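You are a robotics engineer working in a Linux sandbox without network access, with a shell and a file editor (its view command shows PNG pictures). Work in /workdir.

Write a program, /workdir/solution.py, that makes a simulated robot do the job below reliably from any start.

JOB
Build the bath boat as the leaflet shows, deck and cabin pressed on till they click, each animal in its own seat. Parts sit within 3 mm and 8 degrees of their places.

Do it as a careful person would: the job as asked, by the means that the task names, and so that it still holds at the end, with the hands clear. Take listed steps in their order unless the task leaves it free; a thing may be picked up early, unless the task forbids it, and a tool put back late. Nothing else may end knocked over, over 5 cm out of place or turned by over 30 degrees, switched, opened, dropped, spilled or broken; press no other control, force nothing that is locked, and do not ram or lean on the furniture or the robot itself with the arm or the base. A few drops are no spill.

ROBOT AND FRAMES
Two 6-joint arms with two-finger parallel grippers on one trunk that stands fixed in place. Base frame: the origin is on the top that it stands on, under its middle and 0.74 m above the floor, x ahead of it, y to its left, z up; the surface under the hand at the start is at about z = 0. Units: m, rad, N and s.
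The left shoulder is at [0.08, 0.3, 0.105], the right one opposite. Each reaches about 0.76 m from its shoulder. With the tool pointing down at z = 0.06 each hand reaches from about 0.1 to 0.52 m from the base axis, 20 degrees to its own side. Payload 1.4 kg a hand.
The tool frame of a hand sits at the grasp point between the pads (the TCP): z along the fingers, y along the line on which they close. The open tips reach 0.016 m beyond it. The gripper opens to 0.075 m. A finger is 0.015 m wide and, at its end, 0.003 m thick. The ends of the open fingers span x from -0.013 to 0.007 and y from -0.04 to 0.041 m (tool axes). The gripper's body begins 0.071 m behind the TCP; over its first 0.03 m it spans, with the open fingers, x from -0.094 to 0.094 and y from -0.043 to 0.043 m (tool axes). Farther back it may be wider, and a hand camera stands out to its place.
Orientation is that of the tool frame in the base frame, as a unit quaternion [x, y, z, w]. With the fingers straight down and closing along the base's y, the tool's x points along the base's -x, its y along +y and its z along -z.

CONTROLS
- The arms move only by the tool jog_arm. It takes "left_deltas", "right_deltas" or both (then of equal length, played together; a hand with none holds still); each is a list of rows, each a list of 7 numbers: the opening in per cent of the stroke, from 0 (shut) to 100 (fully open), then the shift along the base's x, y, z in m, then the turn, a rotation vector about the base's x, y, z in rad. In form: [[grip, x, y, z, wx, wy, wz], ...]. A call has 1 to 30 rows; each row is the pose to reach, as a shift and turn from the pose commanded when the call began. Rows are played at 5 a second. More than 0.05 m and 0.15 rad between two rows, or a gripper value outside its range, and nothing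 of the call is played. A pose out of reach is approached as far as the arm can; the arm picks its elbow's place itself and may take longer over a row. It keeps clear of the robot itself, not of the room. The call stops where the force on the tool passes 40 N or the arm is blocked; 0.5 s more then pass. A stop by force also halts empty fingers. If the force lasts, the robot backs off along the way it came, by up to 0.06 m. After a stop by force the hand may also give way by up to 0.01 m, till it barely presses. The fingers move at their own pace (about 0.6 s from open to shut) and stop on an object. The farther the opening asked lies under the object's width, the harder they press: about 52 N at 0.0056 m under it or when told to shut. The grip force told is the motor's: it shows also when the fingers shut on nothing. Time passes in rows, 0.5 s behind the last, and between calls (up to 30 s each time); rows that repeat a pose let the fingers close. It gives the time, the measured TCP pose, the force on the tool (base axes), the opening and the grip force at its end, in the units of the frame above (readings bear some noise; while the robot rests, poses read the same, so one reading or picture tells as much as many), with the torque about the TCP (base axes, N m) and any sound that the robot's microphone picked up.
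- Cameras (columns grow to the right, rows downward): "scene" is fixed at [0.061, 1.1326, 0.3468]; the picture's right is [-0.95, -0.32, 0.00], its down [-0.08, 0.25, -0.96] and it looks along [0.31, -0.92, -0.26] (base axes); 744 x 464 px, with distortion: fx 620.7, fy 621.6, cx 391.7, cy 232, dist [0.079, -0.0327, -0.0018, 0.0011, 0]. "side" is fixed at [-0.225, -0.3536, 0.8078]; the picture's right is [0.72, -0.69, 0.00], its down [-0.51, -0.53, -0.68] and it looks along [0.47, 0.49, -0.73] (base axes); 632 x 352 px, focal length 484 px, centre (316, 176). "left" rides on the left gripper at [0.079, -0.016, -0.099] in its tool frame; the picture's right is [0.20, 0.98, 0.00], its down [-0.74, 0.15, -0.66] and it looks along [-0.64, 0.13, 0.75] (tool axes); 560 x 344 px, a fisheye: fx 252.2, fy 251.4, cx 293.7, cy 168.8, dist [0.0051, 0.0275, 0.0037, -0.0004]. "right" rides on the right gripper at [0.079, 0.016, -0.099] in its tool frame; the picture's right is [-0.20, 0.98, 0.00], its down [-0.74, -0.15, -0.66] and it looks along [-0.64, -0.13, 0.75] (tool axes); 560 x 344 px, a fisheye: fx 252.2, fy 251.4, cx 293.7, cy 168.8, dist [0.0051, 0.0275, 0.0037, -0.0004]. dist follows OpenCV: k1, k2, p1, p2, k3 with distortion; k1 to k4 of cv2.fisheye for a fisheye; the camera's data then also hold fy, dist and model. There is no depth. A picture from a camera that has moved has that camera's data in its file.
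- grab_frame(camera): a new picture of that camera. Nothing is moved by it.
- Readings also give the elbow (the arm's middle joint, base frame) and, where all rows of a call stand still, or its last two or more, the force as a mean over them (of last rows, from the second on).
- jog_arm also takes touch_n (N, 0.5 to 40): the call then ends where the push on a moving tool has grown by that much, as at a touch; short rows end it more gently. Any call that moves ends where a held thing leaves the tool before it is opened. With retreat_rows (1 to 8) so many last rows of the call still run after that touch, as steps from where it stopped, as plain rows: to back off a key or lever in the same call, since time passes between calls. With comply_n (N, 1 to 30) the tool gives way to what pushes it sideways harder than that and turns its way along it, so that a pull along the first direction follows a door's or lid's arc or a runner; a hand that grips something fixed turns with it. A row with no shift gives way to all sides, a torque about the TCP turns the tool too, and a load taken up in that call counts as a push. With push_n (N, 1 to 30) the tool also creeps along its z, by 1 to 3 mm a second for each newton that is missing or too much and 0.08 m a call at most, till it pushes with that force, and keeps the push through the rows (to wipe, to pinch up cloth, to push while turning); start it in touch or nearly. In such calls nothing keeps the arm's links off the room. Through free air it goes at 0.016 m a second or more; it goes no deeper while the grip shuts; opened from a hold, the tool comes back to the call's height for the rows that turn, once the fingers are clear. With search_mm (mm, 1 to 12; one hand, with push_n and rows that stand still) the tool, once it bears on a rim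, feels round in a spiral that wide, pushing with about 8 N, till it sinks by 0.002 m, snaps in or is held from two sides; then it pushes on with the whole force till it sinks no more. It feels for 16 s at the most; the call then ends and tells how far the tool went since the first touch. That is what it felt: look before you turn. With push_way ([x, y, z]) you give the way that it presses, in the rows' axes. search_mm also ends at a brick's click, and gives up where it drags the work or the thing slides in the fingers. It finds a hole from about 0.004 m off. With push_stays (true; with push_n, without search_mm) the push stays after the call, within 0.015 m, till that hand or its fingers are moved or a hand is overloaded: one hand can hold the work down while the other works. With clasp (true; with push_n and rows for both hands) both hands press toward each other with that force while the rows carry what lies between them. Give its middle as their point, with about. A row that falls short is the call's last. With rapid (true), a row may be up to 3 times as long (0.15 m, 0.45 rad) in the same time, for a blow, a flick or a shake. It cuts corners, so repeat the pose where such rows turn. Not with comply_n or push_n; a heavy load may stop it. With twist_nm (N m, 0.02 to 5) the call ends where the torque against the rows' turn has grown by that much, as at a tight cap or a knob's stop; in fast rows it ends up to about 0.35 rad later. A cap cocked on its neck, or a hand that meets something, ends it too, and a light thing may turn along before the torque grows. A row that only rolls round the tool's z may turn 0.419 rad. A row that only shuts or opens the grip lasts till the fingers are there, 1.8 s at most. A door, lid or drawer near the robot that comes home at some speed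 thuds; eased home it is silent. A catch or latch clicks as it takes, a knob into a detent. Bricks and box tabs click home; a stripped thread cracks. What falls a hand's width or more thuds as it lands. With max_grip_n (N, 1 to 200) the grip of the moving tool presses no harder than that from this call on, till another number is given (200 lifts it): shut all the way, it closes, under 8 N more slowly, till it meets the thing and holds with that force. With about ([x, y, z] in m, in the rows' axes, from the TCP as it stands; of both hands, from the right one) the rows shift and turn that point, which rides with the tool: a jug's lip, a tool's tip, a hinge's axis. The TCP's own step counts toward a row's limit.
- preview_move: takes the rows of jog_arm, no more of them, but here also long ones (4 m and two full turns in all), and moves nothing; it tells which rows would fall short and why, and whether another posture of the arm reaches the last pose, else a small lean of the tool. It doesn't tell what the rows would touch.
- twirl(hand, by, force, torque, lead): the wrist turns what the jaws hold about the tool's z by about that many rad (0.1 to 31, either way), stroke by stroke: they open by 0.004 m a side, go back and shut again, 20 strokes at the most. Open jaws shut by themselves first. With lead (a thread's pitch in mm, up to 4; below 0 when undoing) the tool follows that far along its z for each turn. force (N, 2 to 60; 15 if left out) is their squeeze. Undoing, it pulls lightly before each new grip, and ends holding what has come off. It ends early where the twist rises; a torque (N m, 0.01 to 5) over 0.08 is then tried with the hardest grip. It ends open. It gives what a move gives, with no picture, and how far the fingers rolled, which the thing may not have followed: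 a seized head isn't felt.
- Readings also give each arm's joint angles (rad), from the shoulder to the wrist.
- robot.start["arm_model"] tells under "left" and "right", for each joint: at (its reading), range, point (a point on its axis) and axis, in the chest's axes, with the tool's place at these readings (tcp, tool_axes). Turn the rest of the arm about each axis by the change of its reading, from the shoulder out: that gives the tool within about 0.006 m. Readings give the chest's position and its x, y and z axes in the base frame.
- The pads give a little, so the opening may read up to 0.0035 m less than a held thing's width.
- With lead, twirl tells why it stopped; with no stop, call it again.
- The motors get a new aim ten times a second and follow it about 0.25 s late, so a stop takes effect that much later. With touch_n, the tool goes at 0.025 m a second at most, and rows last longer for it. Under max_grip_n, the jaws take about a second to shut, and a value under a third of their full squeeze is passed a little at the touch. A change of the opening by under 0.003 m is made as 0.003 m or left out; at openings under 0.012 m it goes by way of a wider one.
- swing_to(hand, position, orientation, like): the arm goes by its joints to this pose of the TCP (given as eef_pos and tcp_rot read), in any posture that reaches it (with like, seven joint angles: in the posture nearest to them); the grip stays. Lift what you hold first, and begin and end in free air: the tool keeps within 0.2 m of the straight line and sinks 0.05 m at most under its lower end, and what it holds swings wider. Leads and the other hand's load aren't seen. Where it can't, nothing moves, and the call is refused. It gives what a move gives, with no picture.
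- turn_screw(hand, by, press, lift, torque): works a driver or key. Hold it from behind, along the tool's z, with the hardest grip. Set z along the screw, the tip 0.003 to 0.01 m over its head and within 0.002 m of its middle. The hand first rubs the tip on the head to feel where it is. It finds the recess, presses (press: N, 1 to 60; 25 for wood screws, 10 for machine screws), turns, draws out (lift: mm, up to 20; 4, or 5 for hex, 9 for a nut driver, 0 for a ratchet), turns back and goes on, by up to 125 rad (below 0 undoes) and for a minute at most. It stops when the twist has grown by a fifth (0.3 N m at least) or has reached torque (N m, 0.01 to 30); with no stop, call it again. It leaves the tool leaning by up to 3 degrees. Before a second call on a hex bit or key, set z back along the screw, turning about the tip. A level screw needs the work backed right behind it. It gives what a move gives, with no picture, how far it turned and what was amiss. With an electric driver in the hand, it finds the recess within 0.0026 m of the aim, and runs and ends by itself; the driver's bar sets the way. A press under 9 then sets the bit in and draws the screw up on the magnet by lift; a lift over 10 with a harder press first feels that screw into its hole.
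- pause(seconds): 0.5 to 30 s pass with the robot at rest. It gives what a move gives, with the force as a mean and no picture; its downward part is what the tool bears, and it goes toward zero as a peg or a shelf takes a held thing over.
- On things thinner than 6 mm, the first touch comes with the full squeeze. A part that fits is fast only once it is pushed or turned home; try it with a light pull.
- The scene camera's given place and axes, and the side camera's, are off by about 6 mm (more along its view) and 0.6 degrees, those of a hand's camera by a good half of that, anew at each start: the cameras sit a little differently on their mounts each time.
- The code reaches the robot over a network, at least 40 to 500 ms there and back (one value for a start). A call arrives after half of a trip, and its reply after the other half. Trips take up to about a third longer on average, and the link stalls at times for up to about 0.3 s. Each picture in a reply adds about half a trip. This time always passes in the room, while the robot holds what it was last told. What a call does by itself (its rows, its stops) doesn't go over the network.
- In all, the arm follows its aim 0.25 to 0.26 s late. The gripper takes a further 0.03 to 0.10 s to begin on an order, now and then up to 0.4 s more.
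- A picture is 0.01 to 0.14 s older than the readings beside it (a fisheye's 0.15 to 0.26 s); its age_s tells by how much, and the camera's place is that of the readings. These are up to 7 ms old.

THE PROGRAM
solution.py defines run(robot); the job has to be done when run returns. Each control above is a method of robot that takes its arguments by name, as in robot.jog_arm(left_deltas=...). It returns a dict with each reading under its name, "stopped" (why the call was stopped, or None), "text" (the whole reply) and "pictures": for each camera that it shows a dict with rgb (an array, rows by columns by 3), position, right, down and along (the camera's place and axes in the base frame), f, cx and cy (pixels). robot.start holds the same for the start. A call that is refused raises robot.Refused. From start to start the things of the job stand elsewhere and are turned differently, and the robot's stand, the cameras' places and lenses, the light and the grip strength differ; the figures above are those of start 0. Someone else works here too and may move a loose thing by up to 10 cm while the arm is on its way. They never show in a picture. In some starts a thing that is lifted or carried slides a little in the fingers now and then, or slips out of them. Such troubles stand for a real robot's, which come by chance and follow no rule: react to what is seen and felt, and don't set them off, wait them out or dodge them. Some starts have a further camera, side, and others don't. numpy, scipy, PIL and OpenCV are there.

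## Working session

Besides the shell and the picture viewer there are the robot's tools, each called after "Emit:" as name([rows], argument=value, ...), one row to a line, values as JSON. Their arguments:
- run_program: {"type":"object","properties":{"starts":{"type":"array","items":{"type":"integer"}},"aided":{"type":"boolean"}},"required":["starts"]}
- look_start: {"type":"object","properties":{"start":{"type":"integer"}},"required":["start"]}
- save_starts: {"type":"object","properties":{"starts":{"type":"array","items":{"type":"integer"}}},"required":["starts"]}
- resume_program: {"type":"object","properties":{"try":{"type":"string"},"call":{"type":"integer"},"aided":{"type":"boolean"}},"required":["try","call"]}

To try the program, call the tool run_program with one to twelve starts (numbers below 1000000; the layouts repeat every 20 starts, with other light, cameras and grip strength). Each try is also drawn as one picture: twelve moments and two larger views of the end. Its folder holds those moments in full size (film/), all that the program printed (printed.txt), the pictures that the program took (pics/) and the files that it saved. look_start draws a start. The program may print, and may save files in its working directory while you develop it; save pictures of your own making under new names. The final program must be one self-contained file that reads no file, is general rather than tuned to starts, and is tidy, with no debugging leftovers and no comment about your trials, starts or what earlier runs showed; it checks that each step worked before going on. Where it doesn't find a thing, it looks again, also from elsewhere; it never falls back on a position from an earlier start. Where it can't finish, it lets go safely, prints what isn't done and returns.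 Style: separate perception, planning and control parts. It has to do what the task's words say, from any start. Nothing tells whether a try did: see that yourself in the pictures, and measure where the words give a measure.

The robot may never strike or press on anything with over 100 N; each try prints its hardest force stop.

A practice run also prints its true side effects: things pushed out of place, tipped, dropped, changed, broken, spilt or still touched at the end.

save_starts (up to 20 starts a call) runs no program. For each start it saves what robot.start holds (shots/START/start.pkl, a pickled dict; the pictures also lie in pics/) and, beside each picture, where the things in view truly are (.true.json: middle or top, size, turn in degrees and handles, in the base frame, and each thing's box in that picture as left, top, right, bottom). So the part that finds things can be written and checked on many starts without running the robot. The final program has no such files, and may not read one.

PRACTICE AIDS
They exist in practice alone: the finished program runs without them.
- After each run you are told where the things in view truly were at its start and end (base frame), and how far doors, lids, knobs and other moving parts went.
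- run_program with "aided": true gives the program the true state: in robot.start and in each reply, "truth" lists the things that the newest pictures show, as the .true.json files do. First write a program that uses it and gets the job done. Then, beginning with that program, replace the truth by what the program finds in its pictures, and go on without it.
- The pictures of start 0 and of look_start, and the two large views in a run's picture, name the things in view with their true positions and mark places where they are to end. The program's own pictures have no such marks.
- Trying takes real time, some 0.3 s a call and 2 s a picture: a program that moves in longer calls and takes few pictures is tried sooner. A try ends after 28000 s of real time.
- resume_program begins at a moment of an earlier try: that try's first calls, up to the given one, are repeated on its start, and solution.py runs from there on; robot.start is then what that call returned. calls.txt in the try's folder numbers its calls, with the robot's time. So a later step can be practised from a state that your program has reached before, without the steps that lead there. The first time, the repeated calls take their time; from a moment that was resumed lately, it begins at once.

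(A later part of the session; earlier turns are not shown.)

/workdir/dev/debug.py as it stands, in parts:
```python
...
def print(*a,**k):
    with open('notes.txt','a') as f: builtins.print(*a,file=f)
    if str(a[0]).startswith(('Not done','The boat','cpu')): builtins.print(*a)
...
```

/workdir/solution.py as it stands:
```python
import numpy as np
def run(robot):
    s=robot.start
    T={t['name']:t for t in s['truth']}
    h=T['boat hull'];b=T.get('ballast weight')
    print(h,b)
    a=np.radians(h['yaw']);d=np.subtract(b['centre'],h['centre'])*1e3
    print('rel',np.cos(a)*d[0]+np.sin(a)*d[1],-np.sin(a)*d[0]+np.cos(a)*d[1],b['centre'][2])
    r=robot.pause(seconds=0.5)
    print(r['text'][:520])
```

Emit:
resume_program(try="034_start200", call=66, aided=true)

```text
start 200: the program ran to its end; ended at 171 s after 1 calls; force stops 0; side effects: boat ballast is still touched; picture: runs/039_start200/film.png
truly, at the start (base frame, m): boat hull middle [0.333, 0.373, 0.02], turned 91.0 degrees; ballast weight middle [0.497, 0.14, 0.008], turned 137.0 degrees; paddle wheel middle [0.303, 0.645, 0.022], turned -134.0 degrees; wheel hood middle [0.299, -0.211, 0.008], turned 70.0 degrees; cabin roof middle [0.13, 0.501, 0.012], turned -113.0 degrees; boat funnel middle [0.415, 0.322, 0.017], turned -146.0 degrees; boat funnel middle [0.244, 0.216, 0.017], turned 137.0 degrees; flag mast middle [0.14, 0.248, 0.034], turned 21.0 degrees; toy lifebuoy middle [0.445, 0.228, 0.005], turned 14.0 degrees; toy lion middle [0.367, 0.022, 0.026], turned 24.0 degrees; toy giraffe middle [0.371, 0.17, 0.035], turned -10.0 degrees; toy fox middle [0.434, -0.014, 0.027], turned 153.0 degrees; boat deck middle [0.476, 0.501, 0.013], turned -92.0 degrees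; boat cabin middle [0.462, -0.08, 0.017], turned 89.0 degrees; boat leaflet middle [0.66, 0.348, 0.133], turned -90.0 degrees
truly, at the end (base frame, m): boat hull middle [0.227, 0.007, 0.02], turned -88.0 degrees; ballast weight middle [0.226, -0.001, 0.018], turned -86.0 degrees; paddle wheel middle [0.303, 0.645, 0.022], turned -134.0 degrees; wheel hood middle [0.299, -0.211, 0.008], turned 70.0 degrees; cabin roof middle [0.13, 0.501, 0.012], turned -113.0 degrees; boat funnel middle [0.415, 0.322, 0.017], turned -146.0 degrees; boat funnel middle [0.244, 0.216, 0.017], turned 137.0 degrees; flag mast middle [0.14, 0.248, 0.034], turned 21.0 degrees; toy lifebuoy middle [0.445, 0.228, 0.005], turned 14.0 degrees; toy lion middle [0.367, 0.022, 0.026], turned 24.0 degrees; toy giraffe middle [0.371, 0.17, 0.035], turned -10.0 degrees; toy fox middle [0.434, -0.014, 0.027], turned 153.0 degrees; boat deck middle [0.476, 0.501, 0.013], turned -92.0 degrees; boat cabin middle [0.462, -0.08, 0.017], turned 89.0 degrees
{'name': 'boat hull', 'centre': [0.227, 0.007, 0.02], 'size': [0.265, 0.092, 0.04], 'yaw': -88.0, 'tilt': 0, 'foot_top_z': [0.0, 0.04]} {'name': 'ballast weight', 'centre': [0.226, -0.001, 0.018], 'size': [0.044, 0.018, 0.016], 'yaw': -86.0, 'tilt': 7, 'foot_top_z': [0.007, 0.029]}
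rel 7.960227119450265 -1.2785868006391052 0.018
time_s: 171.1
left_eef_pos: [0.2232, -0.0115, 0.0374]
left_tcp_rot: [-0.02, 0.999, 0.024, -0.036]
left_wrist_force: [0.5, -2.3, 7.5]
left_mean force: [1.01, -1.77, 7.28]
left_wrist_torque: [0.15, 0.1, 0.03]
left_width: 0.0432
left_grip_force: 51.5
left_joint angles: [0.967, 0.503, 0.0, 1.559, 1.159, 1.538, 1.005]
left_elbow: [0.144, 0.1791, 0.336]
right_eef_pos: [0.3974, -0.2951, 0.1222]
right_tcp_rot: [0.003, 1.0, 0.005, -0.01]
right_wrist_force: [-0.1, -0.2, -0.2]
right_mean force: [-0.18, -0.03, -0.16]
right_wri
```

Emit:
resume_program(try="034_start200", call=92, aided=true)

```text
start 200: the program ran to its end; ended at 219 s after 1 calls; force stops 0; side effects: boat ballast is still touched; picture: runs/040_start200/film.png
truly, at the start (base frame, m): boat hull middle [0.333, 0.373, 0.02], turned 91.0 degrees; ballast weight middle [0.497, 0.14, 0.008], turned 137.0 degrees; paddle wheel middle [0.303, 0.645, 0.022], turned -134.0 degrees; wheel hood middle [0.299, -0.211, 0.008], turned 70.0 degrees; cabin roof middle [0.13, 0.501, 0.012], turned -113.0 degrees; boat funnel middle [0.415, 0.322, 0.017], turned -146.0 degrees; boat funnel middle [0.244, 0.216, 0.017], turned 137.0 degrees; flag mast middle [0.14, 0.248, 0.034], turned 21.0 degrees; toy lifebuoy middle [0.445, 0.228, 0.005], turned 14.0 degrees; toy lion middle [0.367, 0.022, 0.026], turned 24.0 degrees; toy giraffe middle [0.371, 0.17, 0.035], turned -10.0 degrees; toy fox middle [0.434, -0.014, 0.027], turned 153.0 degrees; boat deck middle [0.476, 0.501, 0.013], turned -92.0 degrees; boat cabin middle [0.462, -0.08, 0.017], turned 89.0 degrees; boat leaflet middle [0.66, 0.348, 0.133], turned -90.0 degrees
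truly, at the end (base frame, m): boat hull middle [0.232, 0.008, 0.02], turned -86.0 degrees; ballast weight middle [0.234, 0.0, 0.02], turned -84.0 degrees; paddle wheel middle [0.303, 0.645, 0.022], turned -134.0 degrees; wheel hood middle [0.299, -0.211, 0.008], turned 70.0 degrees; cabin roof middle [0.13, 0.501, 0.012], turned -113.0 degrees; boat funnel middle [0.415, 0.322, 0.017], turned -146.0 degrees; boat funnel middle [0.244, 0.216, 0.017], turned 137.0 degrees; flag mast middle [0.14, 0.248, 0.034], turned 21.0 degrees; toy lifebuoy middle [0.445, 0.228, 0.005], turned 14.0 degrees; toy lion middle [0.367, 0.022, 0.026], turned 24.0 degrees; toy giraffe middle [0.371, 0.17, 0.035], turned -10.0 degrees; toy fox middle [0.434, -0.014, 0.027], turned 153.0 degrees; boat deck middle [0.476, 0.501, 0.013], turned -92.0 degrees; boat cabin middle [0.462, -0.08, 0.017], turned 89.0 degrees
{'name': 'boat hull', 'centre': [0.232, 0.008, 0.02], 'size': [0.265, 0.092, 0.04], 'yaw': -86.0, 'tilt': 0, 'foot_top_z': [0.0, 0.04]} {'name': 'ballast weight', 'centre': [0.234, 0.0, 0.02], 'size': [0.044, 0.018, 0.016], 'yaw': -84.0, 'tilt': 7, 'foot_top_z': [0.009, 0.03]}
rel 8.120025349566845 1.4370763105666482 0.02
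time_s: 218.5
left_eef_pos: [0.2311, -0.0104, 0.0398]
left_tcp_rot: [-0.039, 0.999, 0.013, -0.035]
left_wrist_force: [1.0, -1.4, 5.8]
left_mean force: [0.91, -1.55, 5.38]
left_wrist_torque: [-0.05, -0.06, 0.03]
left_width: 0.0432
left_grip_force: 51.1
left_joint angles: [0.941, 0.49, 0.0, 1.566, 1.147, 1.527, 1.018]
left_elbow: [0.1451, 0.1831, 0.3378]
right_eef_pos: [0.2116, -0.2236, 0.1922]
right_tcp_rot: [-0.044, 0.978, 0.182, 0.092]
right_wrist_force: [1.3, -1.3, 0.1]
right_mean force: [0.85, -0.69, 0.75]
right
```

```bash
cd /workdir; awk '$1>=28 && $1<=58' runs/034_start200/calls.txt | tr '\n' ';'; echo; cat src/60_job.py
```

```text
28 99.0 s jog_arm;29 100.3 s jog_arm;30 100.5 s grab_frame;31 104.8 s jog_arm;32 107.9 s jog_arm;33 108.1 s grab_frame;34 111.8 s jog_arm;35 111.9 s grab_frame;36 115.2 s jog_arm;37 115.4 s grab_frame;38 117.3 s jog_arm;39 119.9 s jog_arm;40 120.0 s grab_frame;41 125.1 s jog_arm;42 127.2 s jog_arm;43 127.3 s grab_frame;44 130.7 s jog_arm;45 130.9 s grab_frame;46 134.4 s jog_arm;47 134.6 s grab_frame;48 138.2 s jog_arm;49 138.3 s grab_frame;50 142.0 s jog_arm;51 142.2 s grab_frame;52 145.8 s jog_arm;53 146.0 s grab_frame;54 149.9 s jog_arm;55 151.6 s jog_arm;56 151.7 s grab_frame;57 153.7 s jog_arm;58 153.9 s grab_frame;
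# ======================================================================================
# The job
# ======================================================================================


class Builder:
    """Goes through the leaflet's steps, and takes up again whatever goes wrong."""

    PATIENCE = 12  # how many setbacks one step may have

    def __init__(self, robot):
        self.worker = Worker(robot)
        self.world, self.driver = self.worker.world, self.worker.driver
        self.hull = self.world.parts["hull"]
        self.done, self.cleared = set(), set()
        self.setbacks = dict.fromkeys(self.world.parts.values(), 0)
        self.hop, self.streak = None, 0  # the hop under way, and how many have been begun since one went well

    @property
    def undone(self):
        return [part for part in self.world.parts.values() if part not in self.done]

    def build(self):
        while self.undone and self.setbacks[part := self.undone[0]] < self.PATIENCE:
            self.streak += 1
            with self._working_on(part):
                self._advance(part)
                self.streak = 0
            with self._working_on(part):
                self._inspect()

    def clear_hands(self):
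        for arm in self.world.arms.values():
            self._wind_up(arm)

    @contextlib.contextmanager
    def _working_on(self, part):
        """Recover from what goes wrong meanwhile, and count it against a step."""
        self.hop = None
        try:
            yield
        except MISHAPS as mishap:
            print(f"At the {part.name}: {mishap}.")
            note("mishap", "" if isinstance(mishap, Setback) else __import__("traceback").format_exc())
            self._recover()
            self._count_setback(part, getattr(mishap, "gravity", 1))

    def _count_setback(self, part, gravity):
        """With half the patience spent, a part may not lie as believed: it is sought afresh."""
        if part.loose and self.setbacks[part] < self.PATIENCE / 2 <= self.setbacks[part] + gravity:
            self._seek_anew(part)
        self.setbacks[part] += gravity

    def _seek_anew(self, part):
        part.lose()
        self.worker.scout.renew(part.frame[:3, 3])

    def _advance(self, part):
        """Make one hop that serves a step."""
        self.worker.survey(self.world.parts.values())
        self._find([self.hull] + [part] * (not part.seated))
        if part.seated:
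            return self._verify(part)
        self.hop = hop = next(filter(None, self._options(part)), None)
        note("==", part.name, hop and hop.part.name, hop and hop_text(self.world, hop.part, hop))
        if hop is None and part is self.hull and not part.held:
            return self.done.add(part)
        if hop is None:
            self.worker.examine([part])
            raise Setback("no grasp is in reach", 3)
        if not hop.part.held:
            self.worker.pick(hop)
        if hop.site is None:
            Seating(self.worker, hop).carry_out()
            return self._verify(part, self.worker.look(hop.arm))
        self.worker.put_down(hop)
        self.setbacks[part] += 0.5
        if part is self.hull:
            self.done.add(part)
        elif hop.part is not part:
            self.cleared.add(hop.part)

    def _options(self, part):
        """Plan hops for a step, the best first: with its own part, or with one that is, or will be, in the way."""
        world, others = self.world, [other for other in self.undone if other is not part]
        held = [other for other in others if other.held]
        if part is self.hull:
            yield plan_berth(world, part)
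        elif held:
            yield plan_clearing(world, held[0])
        elif part.held:
            if self.streak <= 3:
                yield plan_hop(world, part)
            yield plan_clearing(world, part)
        else:
            movable = [other for other in others if other.loose and other not in self.cleared]
            yield from (plan_clearing(world, other) for other in others
                        if other.perched or other in movable and boxed_in(world, other))
            yield plan_hop(world, part)
            yield from (plan_clearing(world, other) for other in hindrances(world, part) if other in movable)
            if not world.parts["deck"].seated:
                yield plan_berth(world, self.hull)

    def _find(self, parts):
        for _ in range(2):
            self.worker.survey(parts)
            lost = [part for part in parts if not part.found]
            if not lost:
                return
            for part in lost:
                part.stray = 2.0
            self.worker.scout.renew()
        raise Setback(f"the {lost[0].name} isn't to be seen", 6)

    def _verify(self, part, look=None):
        """See that a part that has been let go sits as it should; a figure, from two sides."""
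        figure = part.design.figure
        for attempt in range(4):
            seen = look is not None and part in look.fits
            note("seated", seen, show6(seat_error(self.world, part)))
            if seen and sits_well(self.world, part) and attempt >= figure:
                axes = lever(seat_of(self.world, part)[:3, :3].T, np.zeros(3))[:5]
                part.constrain(part.parent, axes, -seat_error(self.world, part)[:5], [0.7 * MM] * 3 + [0.7 * DEG] * 2)
                return self.done.add(part)
            if attempt < 3:
                part.loosen(spread(0.5, (1, 1, 4)) if seen and attempt < figure else spread(1.5, 3))
                look = self.worker.examine([part])
        self._undo(part, seen)
        raise Setback(f"the {part.name} doesn't sit right", 0)

    def _inspect(self):
        """Look again at parts that pictures have spoken against, and at all of them in the end."""
        suspects = [part for part in self.world.parts.values() if part in self.done and part.seated
                    and part.parent is not self.hull and not part.design.clicks
                    and (part.denials > 1 or not self.undone)]
        for part in suspects:
            part.loosen(spread(1, 2))
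            part.denials = min(part.denials, 1)
        for _ in range(3 * bool(suspects)):
            self.worker.examine(suspects)
        for part in suspects:
            note("inspect", part.name, part.denials, show6(seat_error(self.world, part)))
            if part in self.done and (part.denials > 2 or not sits_well(self.world, part, 1.2)):
                print(f"The {part.name} has left its seat.")
                self._undo(part, seen=part.denials <= 2)

    def _undo(self, part, seen):
        """Take a part, and all on it, for loose again."""
        for other in self.world.parts.values():
            if other.parent is part:
                self._undo(other, seen)
        self.done.discard(part)
        self.setbacks[part] += 2
        part.hand_to(None, 0)
        if not seen:
            self._seek_anew(part)

    def _recover(self):
        """Bring the hands into the open, with what they still hold."""
        if self.hop is not None:
            hop, grasps = self.hop, grasps_of(self.hop.part.design)
            gaps = np.minimum(*(grasps.gaps_from(grasps.tools[k]) for k in (hop.pick, hop.place)))
            hop.part.dislike[hop.arm.side] += 0.1 + 0.4 * np.exp(-gaps / 0.4)
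        for arm in self.world.arms.values():
            with contextlib.suppress(*MISHAPS):
                self.driver.relax(arm)
            if arm.held and arm.width < arm.grip - 3 * MM:
                self._seek_anew(arm.held)
                arm.held = None
            with contextlib.suppress(*MISHAPS):
                self.worker.withdraw(arm)
        if self.hull.touched:
            self.hull.lay(2, 2)

    def _wind_up(self, arm):
        """Put down what a hand still holds, at worst where it came from, and take the hand away."""
        for attempt in range(3):
            try:
                if part := arm.held:
                    hop = plan_clearing(self.world, part) if attempt < 2 else None
                    self.worker.put_down(hop or Hop(part, arm, 0, 0, part.taken_from, 0))
                return self.worker.park(arm, self.world.other(arm).links)
            except MISHAPS:
                self._recover()


def run(robot):
    builder = Builder(robot)
    try:
        builder.build()
    finally:
        builder.clear_hands()
    if builder.undone:
        print("Not done: " + ", ".join(part.name for part in builder.undone))
    else:
        print("The boat is built.")
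```

```bash
cd /workdir; cat src/42_grasps.py; grep -h "== ballast" runs/0[23]*/notes.txt | awk '{print $3,$5}' | sort | uniq -c
```

```text
# ======================================================================================
# Planning: grasps
# ======================================================================================


@dataclasses.dataclass
class Pinch:
    """Two opposite faces of a part that the pads can hold. Lengths are in mm."""

    at: tuple  # the point between the pads
    width: float
    ways: tuple  # the headings (degrees) of the line along which the fingers may close
    depths: tuple  # how far the fingertips may go past that point, the best first
    cost: float = 0.0
    seats: bool = True  # whether it is fit to put the part into its seat


ACROSS, ALONG, ANY_WAY = (90, 270), (0, 180), tuple(range(0, 360, 15))
ANIMAL_PINCHES = [Pinch((0, 0, 15), 23.6, ANY_WAY, (5, 2)), Pinch((0, 0, 35.7), 24.1, ANY_WAY, (7, 3), 1.5)]
FUNNEL_PINCHES = [Pinch((0, 0, 29), 18.5, ANY_WAY, (10, 5, 2)), Pinch((0, 0, 16), 17.5, ANY_WAY, (5,), 0.3)]
PINCHES = {
    "hull": [Pinch((9.1, 0, 8), 24.5, ACROSS, (2.5,)), Pinch((9.1, 0, 8), 50, ALONG, (2.5,), 0.3)],
    "ballast": [Pinch((0, 0, 11), 17, ACROSS, (3, 1), 0.1), Pinch((0, 0, 11), 43.2, ALONG, (3, 1), 0.4)]
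    + [Pinch((s * 16, 0, 11), 17, ACROSS, (3, 1), 1.5, False) for s in BOTH],
    "wheel": [Pinch((0, 0, 38.5), 42, ACROSS, (5, 3))]
    + [Pinch((0, s * 31, 22.5), 11.8, ALONG, (6,), 1.0) for s in BOTH],
    "deck": [Pinch((-22, 0, 15), 39.4, (90,), (4, 3)), Pinch((-22, 0, 15), 39.4, (270,), (4, 3), 1.5),
             Pinch((-38.2, 0, 15), 51.6, ALONG, (4, 3), 0.4)]
    + [Pinch((x, y, 13), 30.6, ANY_WAY, (2.5,), 1.2 + x / 50, False) for x, y in SEATS.values()],
    "hood": [Pinch((0, y, 9), 51.8, ALONG, (6, 3), abs(y) / 30) for y in (0, -20, 20, -35, 35)],
    "cabin": [Pinch((0, 0, 24), 47.8, ACROSS, (8, 3)), Pinch((0, 0, 24), 59.8, ALONG, (8, 3), 0.2)],
    "roof": [Pinch((x, 0, 8.7), 53.6, ACROSS, (5,), abs(x) / 20) for x in (0, -20, 20)]
    + [Pinch((0, y, 8.7), 67.8, ALONG, (5,), 0.6 + abs(y) / 20) for y in (0, -15, 15)]
    + [Pinch((s * 22.1, 0, 18), 9.6, ANY_WAY, (5, 2), 1.5) for s in BOTH],
    "aft funnel": FUNNEL_PINCHES,
    "fore funnel": FUNNEL_PINCHES,
    "mast": [Pinch((0, 0, 8), 17.6, ANY_WAY, (4,)), Pinch((0, 0, 43), 6.8, ANY_WAY, (6,), 0.2),
             Pinch((0, 0, 32), 6.8, ANY_WAY, (6, 0), 0.2)],
    "lifebuoy": [Pinch((0, 0, 5), 31.6, ANY_WAY, (3, 1.5, 0))],
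    "lion": ANIMAL_PINCHES + [Pinch((-2, 0, 35.7), 35, ACROSS, (6, 3), 2.0, False)],
    "giraffe": ANIMAL_PINCHES[:1] + [Pinch((0, 0, 57.6), 24.1, ANY_WAY, (7, 3), 1.5),
                                     Pinch((0, 0, 38), 13, ANY_WAY, (5,), 2.0, False)],
    "fox": ANIMAL_PINCHES,
}
SLEWS = {"mast": (-14, 0, 14)}  # a flag needs room on both sides: a touch would turn its mast
LEANS = [*range(-180, 180, 10), -65, -55, -45, 45, 55]  # degrees about the line of closing
PICK_SLACK, RELEASE_SLACK = 0.011, 0.005  # how much wider than a part the fingers open


def in_fingers_way(points, width):
    """Which points, in the tool's frame, the fingers would sweep over as they close to `width`."""
    x, y, z = np.moveaxis(points / MM, -1, 0)
    levels, *columns = np.transpose(FINGER_SECTIONS)
    front, back, inner, outer, _ = (np.interp(z, levels, column) for column in columns)
    aside, margin = np.abs(y) - width / MM / 2, np.clip(0.2 * (levels[-1] - z) - 1, 0, 4)
    return ((z < levels[-1]) & (x > back - margin) & (x < front + margin)
            & (aside > inner + 2) & (aside < outer + PICK_SLACK / MM / 2 + margin))


class Grasps:
    """All the ways to hold a part: tool poses in its frame, with their widths and costs.

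    Grasps that the part's symmetry makes alike share a family. A grasp's depth is how far the
    fingers reach past the part's near end.
    """

    def __init__(self, design):
        self.pinches = PINCHES[design.name]
        tools, widths, costs, kinds = [], [], [], []
        for number, pinch in enumerate(self.pinches):
            period = 360 if any(pinch.at[:2]) else 360 // (design.turns or 360)
            for way, lean, depth in itertools.product(pinch.ways, LEANS, pinch.depths):
                turn = rot_z((way - 90) * DEG) @ rot_y(lean * DEG) @ DOWN
                lowest = min(turn[2, 2] * depth - 6 * abs(turn[2, 0]), -depth)
                at = (pinch.at - UP * (lowest + depth)) * MM
                tools.append(pose(turn, at) @ shift(z=depth * MM - FINGER_TIP))
                widths.append(pinch.width * MM)
                costs.append(pinch.cost + 0.06 * (pinch.depths[0] - depth))
                kinds.append((number, lean, depth, way % period))
        tools, widths = np.array(tools), np.array(widths)
        slews = np.array(SLEWS.get(design.name, [0])) * DEG
        skin = carry(pose(rot_z(slews)), probes_on(design.mesh, 2.5, 0)[:, :3]).reshape(-1, 3)
        fitting = design.mesh.distance(carry(tools, PALM_PROBES[:, :3])).min(1) > 0
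        for k in np.flatnonzero(fitting):
            fitting[k] = not in_fingers_way(carry(invert(tools[k]), skin), widths[k]).any()
        self.tools, self.widths, self.costs = tools[fitting], widths[fitting], np.array(costs)[fitting]
        self.kinds = np.array(kinds)[fitting]
        self.families = np.unique(self.kinds, axis=0, return_inverse=True)[1].ravel()
        points = carry(invert(self.tools), load_probes(design.mesh)[:, :3])
        ahead = (np.abs(points[..., 0] + 0.005) < 0.03) & (np.abs(points[..., 1]) < self.widths[:, None] / 2 + 0.02)
        self.depths = FINGER_TIP - np.where(ahead, points[..., 2], 0.01).min(1)

    def clear_table(self, frame):
        """Which grasps keep the hand above the table while the part has this pose."""
        tools, probes = frame @ self.tools, np.r_[finger_probes(self.widths.min()), PALM_PROBES, camera_probes(0)]
        return np.min(tools[:, 2, :3] @ probes[:, :3].T - probes[:, 3], 1) + tools[:, 2, 3] > TIGHT

    def shared(self, costs):
        """For each grasp, the least cost in its family."""
        least = np.full(self.families.max() + 1, np.inf)
        np.minimum.at(least, self.families, costs)
        return least[self.families]

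    def pinch_of(self, index):
        return self.pinches[int(self.kinds[index, 0])]

    def gaps_from(self, tool):
        """How unlike a tool pose each grasp is; a centimetre counts as much as 0.2 rad."""
        return norm(difference(self.tools, tool) * [20, 20, 20, 1, 1, 1])


grasps_of = functools.cache(Grasps)
      3 None 
     83 ballast w17
     14 ballast w43
      1 deck w39
      1 roof w54
      1 wheel w42
```

```bash
cd /workdir; sed -i "s/^    print(r\['text'\].*//" solution.py; cd runs/034_start200; python3 - <<'E'
import glob,cv2,numpy as np
ims=[]
for n in ('047','049','053','057','062','069'):
    im=cv2.imread('pics/%s_left.png'%n)[90:200,215:375]; im=cv2.resize(im,None,fx=3,fy=3,interpolation=cv2.INTER_CUBIC); cv2.putText(im,n,(5,20),0,0.7,(0,255,255),2); ims.append(im)
cv2.imwrite('/workdir/dev/v/a.png',np.vstack([np.hstack(ims[i:i+3]) for i in (0,3)]))
E
grep -n grab_frame calls.txt | head -24 | awk '{print $1}' | tr '\n' ' '; ls pics | grep png | sed -n 5,28p | tr '\n' ' '
```

```text
3:3 6:6 8:8 12:12 14:14 16:16 19:19 22:22 30:30 33:33 35:35 37:37 40:40 43:43 45:45 47:47 49:49 51:51 53:53 56:56 58:58 60:60 62:62 64:64 004_left.png 008_left.png 011_left.png 017_left.png 019_left.png 022_left.png 026_left.png 030_left.png 040_left.png 044_left.png 047_left.png 049_left.png 053_left.png 057_left.png 059_left.png 062_left.png 064_left.png 067_left.png 069_left.png 073_left.png 075_left.png 078_left.png 080_left.png 082_left.png 
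```

Emit:
resume_program(try="034_start200", call=40, aided=true)

```text
start 200: the program ran to its end; ended at 121 s after 1 calls; force stops 0; side effects: boat ballast is still touched; picture: runs/041_start200/film.png
truly, at the start (base frame, m): boat hull middle [0.333, 0.373, 0.02], turned 91.0 degrees; ballast weight middle [0.497, 0.14, 0.008], turned 137.0 degrees; paddle wheel middle [0.303, 0.645, 0.022], turned -134.0 degrees; wheel hood middle [0.299, -0.211, 0.008], turned 70.0 degrees; cabin roof middle [0.13, 0.501, 0.012], turned -113.0 degrees; boat funnel middle [0.415, 0.322, 0.017], turned -146.0 degrees; boat funnel middle [0.244, 0.216, 0.017], turned 137.0 degrees; flag mast middle [0.14, 0.248, 0.034], turned 21.0 degrees; toy lifebuoy middle [0.445, 0.228, 0.005], turned 14.0 degrees; toy lion middle [0.367, 0.022, 0.026], turned 24.0 degrees; toy giraffe middle [0.371, 0.17, 0.035], turned -10.0 degrees; toy fox middle [0.434, -0.014, 0.027], turned 153.0 degrees; boat deck middle [0.476, 0.501, 0.013], turned -92.0 degrees; boat cabin middle [0.462, -0.08, 0.017], turned 89.0 degrees; boat leaflet middle [0.66, 0.348, 0.133], turned -90.0 degrees
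truly, at the end (base frame, m): boat hull middle [0.224, 0.005, 0.02], turned -90.0 degrees; ballast weight middle [0.498, 0.14, 0.043], turned 135.0 degrees; paddle wheel middle [0.303, 0.645, 0.022], turned -134.0 degrees; wheel hood middle [0.299, -0.211, 0.008], turned 70.0 degrees; cabin roof middle [0.13, 0.501, 0.012], turned -113.0 degrees; boat funnel middle [0.415, 0.322, 0.017], turned -146.0 degrees; boat funnel middle [0.244, 0.216, 0.017], turned 137.0 degrees; flag mast middle [0.14, 0.248, 0.034], turned 21.0 degrees; toy lifebuoy middle [0.445, 0.228, 0.005], turned 14.0 degrees; toy lion middle [0.367, 0.022, 0.026], turned 24.0 degrees; toy giraffe middle [0.371, 0.17, 0.035], turned -10.0 degrees; toy fox middle [0.434, -0.014, 0.027], turned 153.0 degrees; boat deck middle [0.476, 0.501, 0.013], turned -92.0 degrees; boat cabin middle [0.462, -0.08, 0.017], turned 89.0 degrees; boat leaflet middle [0.66, 0.348, 0.133], turned -90.0 degrees
{'name': 'boat hull', 'centre': [0.224, 0.005, 0.02], 'size': [0.265, 0.092, 0.04], 'yaw': -90.0, 'tilt': 0, 'foot_top_z': [0.0, 0.04]} {'name': 'ballast weight', 'centre': [0.498, 0.14, 0.043], 'size': [0.044, 0.018, 0.016], 'yaw': 135.0, 'tilt': 0, 'foot_top_z': [0.034, 0.051]}
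rel -134.99999999999997 274.0 0.043
```

View /workdir/dev/v/a.png

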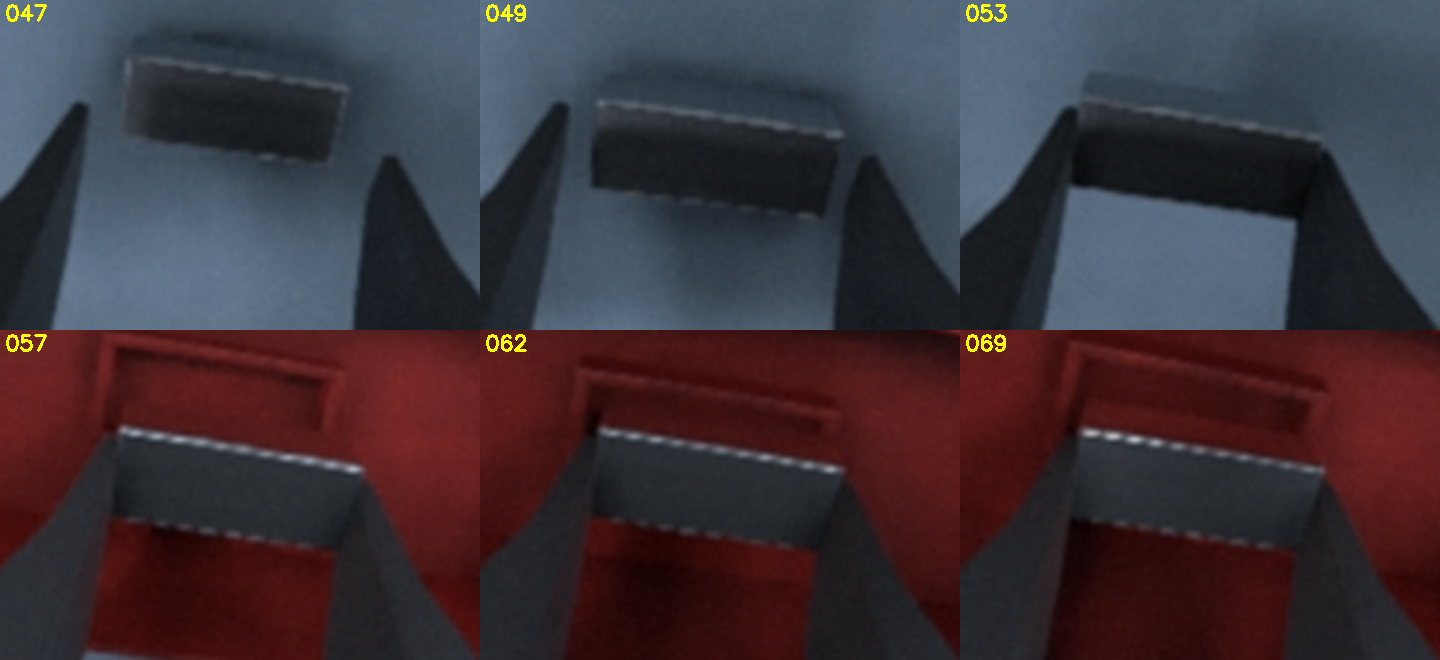

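```bash
cd /workdir/dev; cat > t97.py <<'E'
import pickle,glob,re,sys,os,collections
NAMES={'ballast':'ballast weight','wheel':'paddle wheel','deck':'boat deck','hood':'wheel hood','cabin':'boat cabin','roof':'cabin roof','mast':'flag mast','lifebuoy':'toy lifebuoy','lion':'toy lion','giraffe':'toy giraffe','fox':'toy fox'}
S=collections.defaultdict(list)
for d in sorted(sum((glob.glob('/workdir/runs/%s_*'%b) for b in sys.argv[1:]),[])):
    if not os.path.exists(d+'/log.pkl'): continue
    L={e[0]:e for e in pickle.load(open(d+'/log.pkl','rb'))}
    part=None;n=None;cur=[]
    for l in open(d+'/notes.txt'):
        l=l.strip()
        if l.startswith('=='): part=l.split()[1];kind=' '.join(l.split()[3:5]);rec=0
        m=re.match(r'#(\d+)',l)
        if m:n=int(m[1])
        if l.startswith('recovered '+str(part)): rec+=1
        if l.startswith('enter') and part in NAMES and n in L:
            t=[t for t in L[n][3].get('truth',[]) if t['name']==NAMES[part]]
            if t: S[part].append((t[0]['tilt'],os.path.basename(d),n,kind,rec))
for p,v in S.items():
    v.sort(reverse=True)
    print(p,len(v),collections.Counter(x[0] for x in v).most_common(),v[:6] if p=='ballast' else v[:2])
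E
python3 t97.py 026 027 029 030 032 035; sed -n 1,400p ../src/34_fit.py | grep -n "def \|class "; grep -n "recovered" ../src/*.py
```

```text
ballast 76 [(0, 31), (1, 24), (80, 4), (2, 4), (89, 3), (81, 3), (24, 2), (21, 2), (14, 1), (13, 1), (3, 1)] [(89, '030_start177', 278, 'r w17', 0), (89, '030_start177', 177, 'l w43', 0), (89, '030_start177', 164, 'l w43', 0), (81, '030_start177', 235, 'l w43', 0), (81, '030_start177', 229, 'l w43', 0), (81, '030_start177', 221, 'l w43', 0)]
wheel 50 [(0, 33), (1, 15), (153, 1), (47, 1)] [(153, '030_start163', 66, 'l w42', 0), (47, '030_start169', 172, 'r w42', 0)]
deck 38 [(0, 35), (1, 3)] [(1, '029_start164', 171, 'l w39', 0), (1, '029_start164', 162, 'l w39', 0)]
hood 36 [(0, 31), (1, 5)] [(1, '035_start200', 165, 'r w52', 0), (1, '030_start161', 186, 'r w52', 0)]
cabin 42 [(0, 28), (1, 14)] [(1, '035_start200', 191, 'r w48', 0), (1, '032_start179', 206, 'r w48', 0)]
roof 52 [(1, 31), (0, 18), (4, 2), (11, 1)] [(11, '029_start168', 188, 'l w68', 0), (4, '029_start168', 179, 'l w68', 0)]
mast 56 [(1, 29), (0, 19), (2, 8)] [(2, '032_start163', 537, 'l w7', 0), (2, '032_start163', 524, 'l w7', 0)]
lifebuoy 34 [(1, 18), (0, 16)] [(1, '035_start200', 329, 'l w32', 0), (1, '032_start179', 360, 'l w32', 0)]
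lion 44 [(1, 22), (0, 20), (2, 2)] [(2, '030_start177', 613, 'l w24', 0), (2, '026_start143', 452, 'l w24', 0)]
giraffe 62 [(1, 30), (0, 24), (2, 6), (3, 2)] [(3, '035_start204', 448, 'l w24', 0), (3, '027_start155', 460, 'l w24', 0)]
fox 47 [(1, 28), (0, 11), (2, 7), (3, 1)] [(3, '029_start164', 619, 'l w24', 1), (2, '032_start170', 488, 'r w24', 0)]
8:class Backdrop:
13:    def __init__(self, view, bodies):
24:    def rays(self):
27:    def add(self, bodies, bare=True):
37:    def locate(self, points):
43:    def shows(self, points):
46:    def table_votes(self, points):
51:    def scores(self, mesh, frames, unseen=0.0):
65:def anneal(score, starts, noise, rounds=9, crowd=160, settle=np.asarray):
77:def sighting(view, others, mesh, frame):
93:def blur(view, mesh, frame, prior):
99:def align(view, others, bodies, prior):
105:    def score(frames):
114:class Fit:
117:    def __init__(self, view, others, mesh, frame, prior, guess=None, reaches=None):
127:    def _follow_edges(self, reach):
144:    def _judge(self):
155:    def good(self):
160:    def plain(self):
165:    def weight(self):
170:    def painted(self):
181:    def evidence(self, prior):
187:    def measurement(self):
../src/36_world.py:411:        note("recovered", root.name, show6(fit.step))
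```

```bash
cd /workdir; sed -n 60,200p src/34_fit.py; sed -n 300,470p src/36_world.py
```

```text
        own = np.mean((np.where(shown, gain, unseen) * area)[:, :INNER_POINTS], 1)
        spill = np.mean((np.where(shown, np.maximum(gain, 0), 0) * area)[:, INNER_POINTS:], 1)
        return own - 0.8 * spill


def anneal(score, starts, noise, rounds=9, crowd=160, settle=np.asarray):
    """Climb from poses to the best-scoring ones, by random steps that shrink."""
    frames, scores = starts, score(starts)
    for scale in 0.68 ** np.arange(rounds):
        best = np.argsort(-scores)[:max(3, round(24 * scale))]
        frames, scores = frames[best], scores[best]
        steps = scale * RANDOM.standard_normal((crowd, 6)) * (RANDOM.random((crowd, 6)) < 0.7)
        tried = settle(nudge(frames[np.arange(crowd) % len(frames)], steps @ noise))
        frames, scores = np.concatenate([frames, tried]), np.r_[scores, score(tried)]
    return frames[np.argmax(scores)], scores.max()


def sighting(view, others, mesh, frame):
    """A mesh's sample points in a view: pixels, paints, which of them show, and its size in pixels."""
    eye = view.pose[:3, 3]
    points, paints, area = mesh.looks_from(carry(invert(frame), eye))
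    points = carry(frame, points)
    pixels, distance = view.pixels(points), norm(points - eye)
    shown = view.shows(pixels)
    if shown.any():
        _, met, owner = cast_scene([(mesh, frame)] + others, eye, unit(points - eye))
        shown[:INNER_POINTS] &= owner[:INNER_POINTS] == 0
        shown[INNER_POINTS:] &= owner[INNER_POINTS:] < 0
        paints = np.where(owner == 0, met, paints)
    size = area * np.mean((shown * (view.focal[0] / np.maximum(distance, 0.02)) ** 2)[:INNER_POINTS])
    return (pixels + 0.5).astype(np.intp), paints, shown, size


def blur(view, mesh, frame, prior):
    """A view's scale (px/m) at a mesh, and by how many pixels the mesh's outline may be off."""
    scale = view.focal[0] / max(norm(carry(frame, mesh.middle) - view.pose[:3, 3]), 0.1)
    return scale, scale * math.sqrt(np.trace(prior[:3, :3]) / 2 + np.trace(prior[3:, 3:]) * mesh.radius ** 2 / 3)


def align(view, others, bodies, prior):
    """The common move, within the prior of the first, that lays bodies on their colours in a view."""
    backdrop, start = Backdrop(view, others), bodies[0][1]
    sharpness, noise = np.linalg.inv(prior + spread(0.2, 0.1)), root(prior)
    sizes = [sighting(view, [], *body)[3] + 100 for body in bodies]

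    def score(frames):
        steps, moves = difference(frames, start), frames @ invert(start)
        return (sum(backdrop.scores(mesh, moves @ frame) / size for (mesh, frame), size in zip(bodies, sizes))
                - 0.01 * np.sum(steps @ sharpness * steps, 1))

    starts = nudge(start, 1.4 * RANDOM.standard_normal((500, 6)) @ noise)
    return anneal(score, starts, 0.6 * noise)[0] @ invert(start)


class Fit:
    """The pose at which a view shows a mesh, given a prior pose and covariance and other bodies."""

    def __init__(self, view, others, mesh, frame, prior, guess=None, reaches=None):
        self.view, self.others, self.mesh, self.start, self.prior = view, others, mesh, frame, prior
        self.frame = frame if guess is None else guess
        self.scale, off = blur(view, mesh, frame, prior)
        if guess is None and off > 3:
            self.frame = align(view, others, [(mesh, frame)], prior) @ frame
        for reach in reaches or ((5, 3, 2) if off > 1.5 else (3.5, 2)):
            self._follow_edges(reach)
        self._judge()

    def _follow_edges(self, reach):
        edges = Edges(self.view, self.others + [(self.mesh, self.frame)], len(self.others), reach)
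        to_camera, axes = invert(self.view.pose), self.view.pose[:3, :3]
        error = math.hypot(0.3, 0.15 * MM * self.scale)
        for tolerance in np.geomspace(0.6 * reach, 0.7, 5):
            residuals, weights, slopes, _ = edges.pull(to_camera @ self.frame, tolerance)
            slopes = slopes @ axes.T
            rows = np.c_[slopes, np.cross(edges.points @ self.frame[:3, :3].T, slopes)]
            weights = weights / (1 + weights.sum() / 60) / error ** 2
            self.information = rows.T * weights @ rows
            self.pull = (rows.T @ (weights * residuals)
                         + self.information @ difference(self.frame, self.start))
            self.step = self.prior @ np.linalg.solve(np.eye(6) + self.information @ self.prior, self.pull)
            self.frame = nudge(self.start, self.step)
        self.edges = edges
        self.outline, self.support = 4 * edges.weights.sum(), edges.support(to_camera @ self.frame)

    def _judge(self):
        pixels, paints, shown, self.size = sighting(self.view, self.others, self.mesh, self.frame)
        self.shown = shown[:INNER_POINTS].mean()
        inner, outer = (np.flatnonzero(shown & ((np.arange(len(shown)) < INNER_POINTS) == on))
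                        for on in (True, False))
        self.fill = self.view.gains(paints[inner], pixels[inner]).sum() / max(len(inner), 1)
        self.on_table = (np.sum(self.view.gains(TABLE, pixels[outer]) > 0) + 1) / (len(outer) + 1)
        self.merit = self.size * (self.fill + self.support - 0.5)
        self.surprise = self.step @ np.linalg.solve(self.prior + spread(0.1, 0.05), self.step)

    @property
    def good(self):
        """Whether the mesh is there. Clear edges make up for colours that a shadow has dulled."""
        return self.support > 0.28 and self.fill > 0.1 - 3 * (self.support - 0.28) and self.surprise < 30

    @property
    def plain(self):
        """Whether the mesh should be plain to see, were it there."""
        return self.shown > 0.6 and self.size > 250 and self.scale * MM > 0.55

    @property
    def weight(self):
        """How much this sighting counts towards believing in a thing."""
        return (min(self.scale * MM / 0.7, 1.3) * self.shown * np.clip(5 * self.support - 1.2, 0, 1.2)
                * np.clip(2.5 * self.on_table - 1, 0.2, 1))

    def painted(self):
        """The sum, over all pixels that the mesh covers, of how well they match its paints."""
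        corners = self.view.pixels(carry(self.frame, self.mesh.corners))
        low, high = corners.min(0).astype(int), corners.max(0).astype(int) + 2
        stride = max(1, round(math.sqrt(np.prod(high - low)) / 60))
        pixels = np.mgrid[low[0]:high[0]:stride, low[1]:high[1]:stride].reshape(2, -1).T
        pixels = pixels[self.view.shows(pixels)]
        _, paint, owner = cast_scene([(self.mesh, self.frame)] + self.others, self.view.pose[:3, 3],
                                     self.view.rays(pixels) @ self.view.pose[:3, :3].T)
        return self.view.gains(paint[owner == 0], pixels[owner == 0]).sum() * stride ** 2

    def evidence(self, prior):
        """The log likelihood, but for a constant, of what was seen under another prior."""
        information, pull = self.measurement()
        mixed = np.eye(6) + information @ prior
        return (pull @ prior @ np.linalg.solve(mixed, pull) - np.linalg.slogdet(mixed)[1]) / 2

    def measurement(self):
        """Information and pull, no surer than the models are exact."""
        floor = spread(0.12, 0.15 * MM / self.mesh.radius / DEG + 0.04)
        if self.mesh is LEAFLET.mesh:
            floor = spread(25, 4)
        elif self.mesh.mirrors:
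            floor = 9 * floor + 6 * np.linalg.inv(self.information + np.linalg.inv(spread(5, 10)))
        trust = np.clip((self.support - 0.2) / 0.25, 0.2, 1) ** 2 / max(self.surprise / 10, 1)
        damping = trust * np.linalg.inv(np.eye(6) + self.information @ floor)
        return damping @ self.information, damping @ self.pull

            note("mount", round(fit.support, 2), round(rival.support, 2), show6(rival.step))
            self.camera.loosen(MOUNT_DOUBT)
            fit = rival
        if fit.support > 0.35:
            self._update(jacobian, fit)

    def track(self):
        """Fit every known thing in view; give up those that are plainly no longer there."""
        world = self.world
        sizes = {thing: self._size(thing) for thing in world.things}
        seen = sorted((thing for thing in sizes if sizes[thing] > 70),
                      key=lambda thing: (thing is world.leaflet, -sizes[thing]))
        self._align([thing for thing in seen if thing.root.loose and thing is not world.leaflet][:6])
        for root in dict.fromkeys(thing.root for thing in seen):
            members = [thing for thing in seen if thing.root is root]
            if self._follow(members[0]) or root is not world.leaflet and self._recover(root, members[0]):
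                root.denials = 0
                for thing in members[1:]:
                    thing.denials = 0 if self._follow(thing) else thing.denials + (thing in self.denied)
            elif root.loose and not root.touched and root.denials > 2:
                root.lose()

    def _align(self, things):
        """If the camera's own pose is in doubt, first find roughly where all things show."""
        if len(things) > 1:
            first, prior = things[0], self._prior(things[0])
            if blur(self.view, first.mesh, first.frame, prior)[1] > 2:
                move = align(self.view, self.world.bodies(things),
                             [(thing.mesh, thing.frame) for thing in things], prior)
                self.rough = {thing: invert(self.view.pose) @ move @ thing.frame for thing in things}

    def _size(self, thing):
        _, _, shown, size = sighting(self.view, self.world.bodies([thing]), thing.mesh, thing.frame)
        return size * (shown[:INNER_POINTS].mean() > 0.15)

    def _prior(self, thing):
        return self.belief.doubt(thing.jacobian_against(self.camera))

    def _update(self, jacobian, fit, weight=1.0):
        self.belief.update(jacobian, *(weight * term for term in fit.measurement()))
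        self.view.pose = self.camera.frame

    def _follow(self, thing):
        """Fit a thing where it is believed to be."""
        others = self.world.bodies([thing])
        guess = self.view.pose @ self.rough[thing] if thing in self.rough else None
        fit = Fit(self.view, others, thing.mesh, thing.frame, self._prior(thing), guess)
        if guess is not None and not fit.good:
            fit = Fit(self.view, others, thing.mesh, thing.frame, fit.prior)
        if thing.root.held or thing.root.touched:
            fit = self._allow_for_shift(thing, fit)
        if fit.size > 250 and fit.fill > 0.1 and fit.shown > 0.5:
            fit = self._compare_turns(thing, fit)
        if fit.good:
            same_view = thing.parent is not None and thing.parent is self.camera.parent
            thing.repeats = (thing.repeats + 1) * same_view
            self._update(thing.jacobian_against(self.camera), fit, max(thing.repeats, 1) ** -2.0)
            self.fits[thing] = fit
        elif fit.plain:
            self.denied.append(thing)
        return fit.good

    def _allow_for_shift(self, thing, fit):
        """Loosen a thing that is being handled if the picture says that it has shifted."""
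        root = thing.root
        if any(other.root is root for other in self.fits):
            return fit
        play = root.play(2.5, min(4, 0.25 / root.mesh.radius))
        arm = lever(np.eye(3), thing.frame[:3, 3] - root.frame[:3, 3])
        wide = Fit(self.view, fit.others, thing.mesh, thing.frame, fit.prior + arm @ play @ arm.T,
                   fit.frame, (6, 3, 2))
        odds = wide.evidence(wide.prior) - wide.evidence(fit.prior)
        note("shift" if odds > 2 else "", thing.name, round(odds, 1), round(fit.support, 2), round(wide.support, 2), show6(wide.step))
        if not wide.good or wide.support < fit.support - 0.02 or odds < (8 if root.held else 2):
            return fit
        root.loosen(play)
        root.repeats = 0
        return wide

    def _compare_turns(self, thing, fit):
        """A small part's outline says little about the way it faces: let its paints decide."""
        eye = unit(carry(invert(thing.frame), self.view.pose[:3, 3])) * fit.scale
        if (thing.design.turns == ROUND or thing.mesh.radius > 0.05
                or np.max(thing.turn_views @ eye) > 0.85 * fit.scale ** 2):
            return fit
        axis = np.r_[0, 0, 0, thing.frame[:3, 2]]
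        doubt = thing.play(1.5, 0) + np.outer(axis, axis) * (12 * DEG) ** 2
        turns = pose(rot_z(np.arange(len(thing.turn_votes)) * 30 * DEG))
        rivals = [Fit(self.view, fit.others, thing.mesh, frame, fit.prior + doubt, frame, (3, 2))
                  for frame in fit.frame @ turns]
        scores = np.array([rival.painted() + 0.5 * fit.size * rival.support for rival in rivals])
        thing.turn_votes += (scores - scores.max()) / (fit.size + 500)
        thing.turn_views = np.r_[thing.turn_views, [eye]]
        best = np.argmax(thing.turn_votes + 0.005 * np.eye(len(turns))[0])
        if best == 0 or not rivals[best].good:
            return fit
        note("turn", thing.name, best, thing.turn_votes.round(3))
        thing.rename_turn(turns[best])
        thing.turn_votes = np.roll(thing.turn_votes, -best)
        thing.loosen(doubt)
        return Fit(self.view, fit.others, thing.mesh, thing.frame, self._prior(thing), rivals[best].frame)

    def _recover(self, root, largest):
        """Fit a thing, with all that sits on it, that has shifted a little."""
        play = root.play(6, min(12, 0.5 / root.mesh.radius))
        others, mesh = self.world.bodies(self.world.group(root)), self.world.whole_mesh(root)
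        fit = Fit(self.view, others, mesh, root.frame, self._prior(root) + play)
        if not fit.good or fit.shown < 0.3 or fit.support < 0.35:
            if largest in self.denied and (fit.plain or largest is root):
                root.denials += 1 + (fit.size > 2000) + 2 * (fit.fill < 0)
            return False
        note("recovered", root.name, show6(fit.step))
        root.loosen(play)
        root.repeats = 0
        self._update(root.jacobian_against(self.camera), fit)
        self.fits[largest] = fit
        self.denied = [thing for thing in self.denied if thing is not largest]
        return True

    def search(self):
        """Look for the missing parts, and believe in those that have been sighted well enough."""
        world = self.world
        bodies, unsighted = world.bodies(), list(world.guesses)
        for fit in self._finds(bodies):
            part = next((part for part in world.missing if world.whole_mesh(part) is fit.mesh), None)
            fallen = part is not None and part.stray > 0
            guess = self._add_sighting(fit, 0.015 if fallen else 0.045)
            needed = 2.2 if fallen or fit.mesh.mirrors else 1.2
            unsighted = [other for other in unsighted if other is not guess]
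            if part and self.camera.parent and guess.evidence > needed and fit.weight > 0.5:
                self._adopt(part, fit)
                world.guesses.remove(guess)
        for guess in unsighted:
            _, _, shown, size = sighting(self.view, bodies, guess.mesh, guess.frame)
            guess.evidence -= (shown.mean() > 0.8) * min(size / 500, 1)

    def _finds(self, bodies):
        """Yield fits of what the known bodies don't account for: upright, or anyhow near where it was lost."""
        world, backdrop = self.world, Backdrop(self.view, bodies)
        world.table.take_in(backdrop)
        fallen = [part for part in world.missing if part.stray]
        meshes = dict.fromkeys(world.whole_mesh(part) for part in world.parts.values() if part.parent is None)
        for fit in Search(backdrop, world.may_hold_parts, self.camera.doubt_at).finds(meshes):
            if not any(world.may_hold(part, fit.frame[:3, 3]) for part in fallen if world.whole_mesh(part) is fit.mesh):
                yield fit
        if fallen:
            parts = [part for part in world.parts.values() if part.root.loose]
            supports = [(part.mesh, part.frame) for part in parts]
            world.recent = world.recent[-3:] + [Backdrop(self.view, world.bodies(parts))]
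            world.recent[-1].add(supports, bare=False)
        for part in fallen:
            part.stray += 0.01
            seats = [seat_of(world, part) for base in parts if base.name == part.design.base]
            search = FallenSearch(world.recent, Relief(supports), seats, functools.partial(world.may_hold, part),
                                  self.camera.doubt_at)
            yield from search.finds([world.whole_mesh(part)])

    def _add_sighting(self, fit, reach):
        """Add a sighting to the guess that it agrees with, or to a new one."""
        def apart(guess):
            return norm(carry(guess.frame - fit.frame, fit.mesh.middle)) + (guess.mesh is not fit.mesh)

        guess = min(self.world.guesses, key=apart, default=None)
        if guess is None or apart(guess) > reach:
            guess = Guess(fit.mesh, fit.frame)
            self.world.guesses.append(guess)
        guess.evidence += fit.weight
        if fit.weight >= guess.best:
            guess.frame, guess.best = fit.frame, fit.weight
        return guess
```

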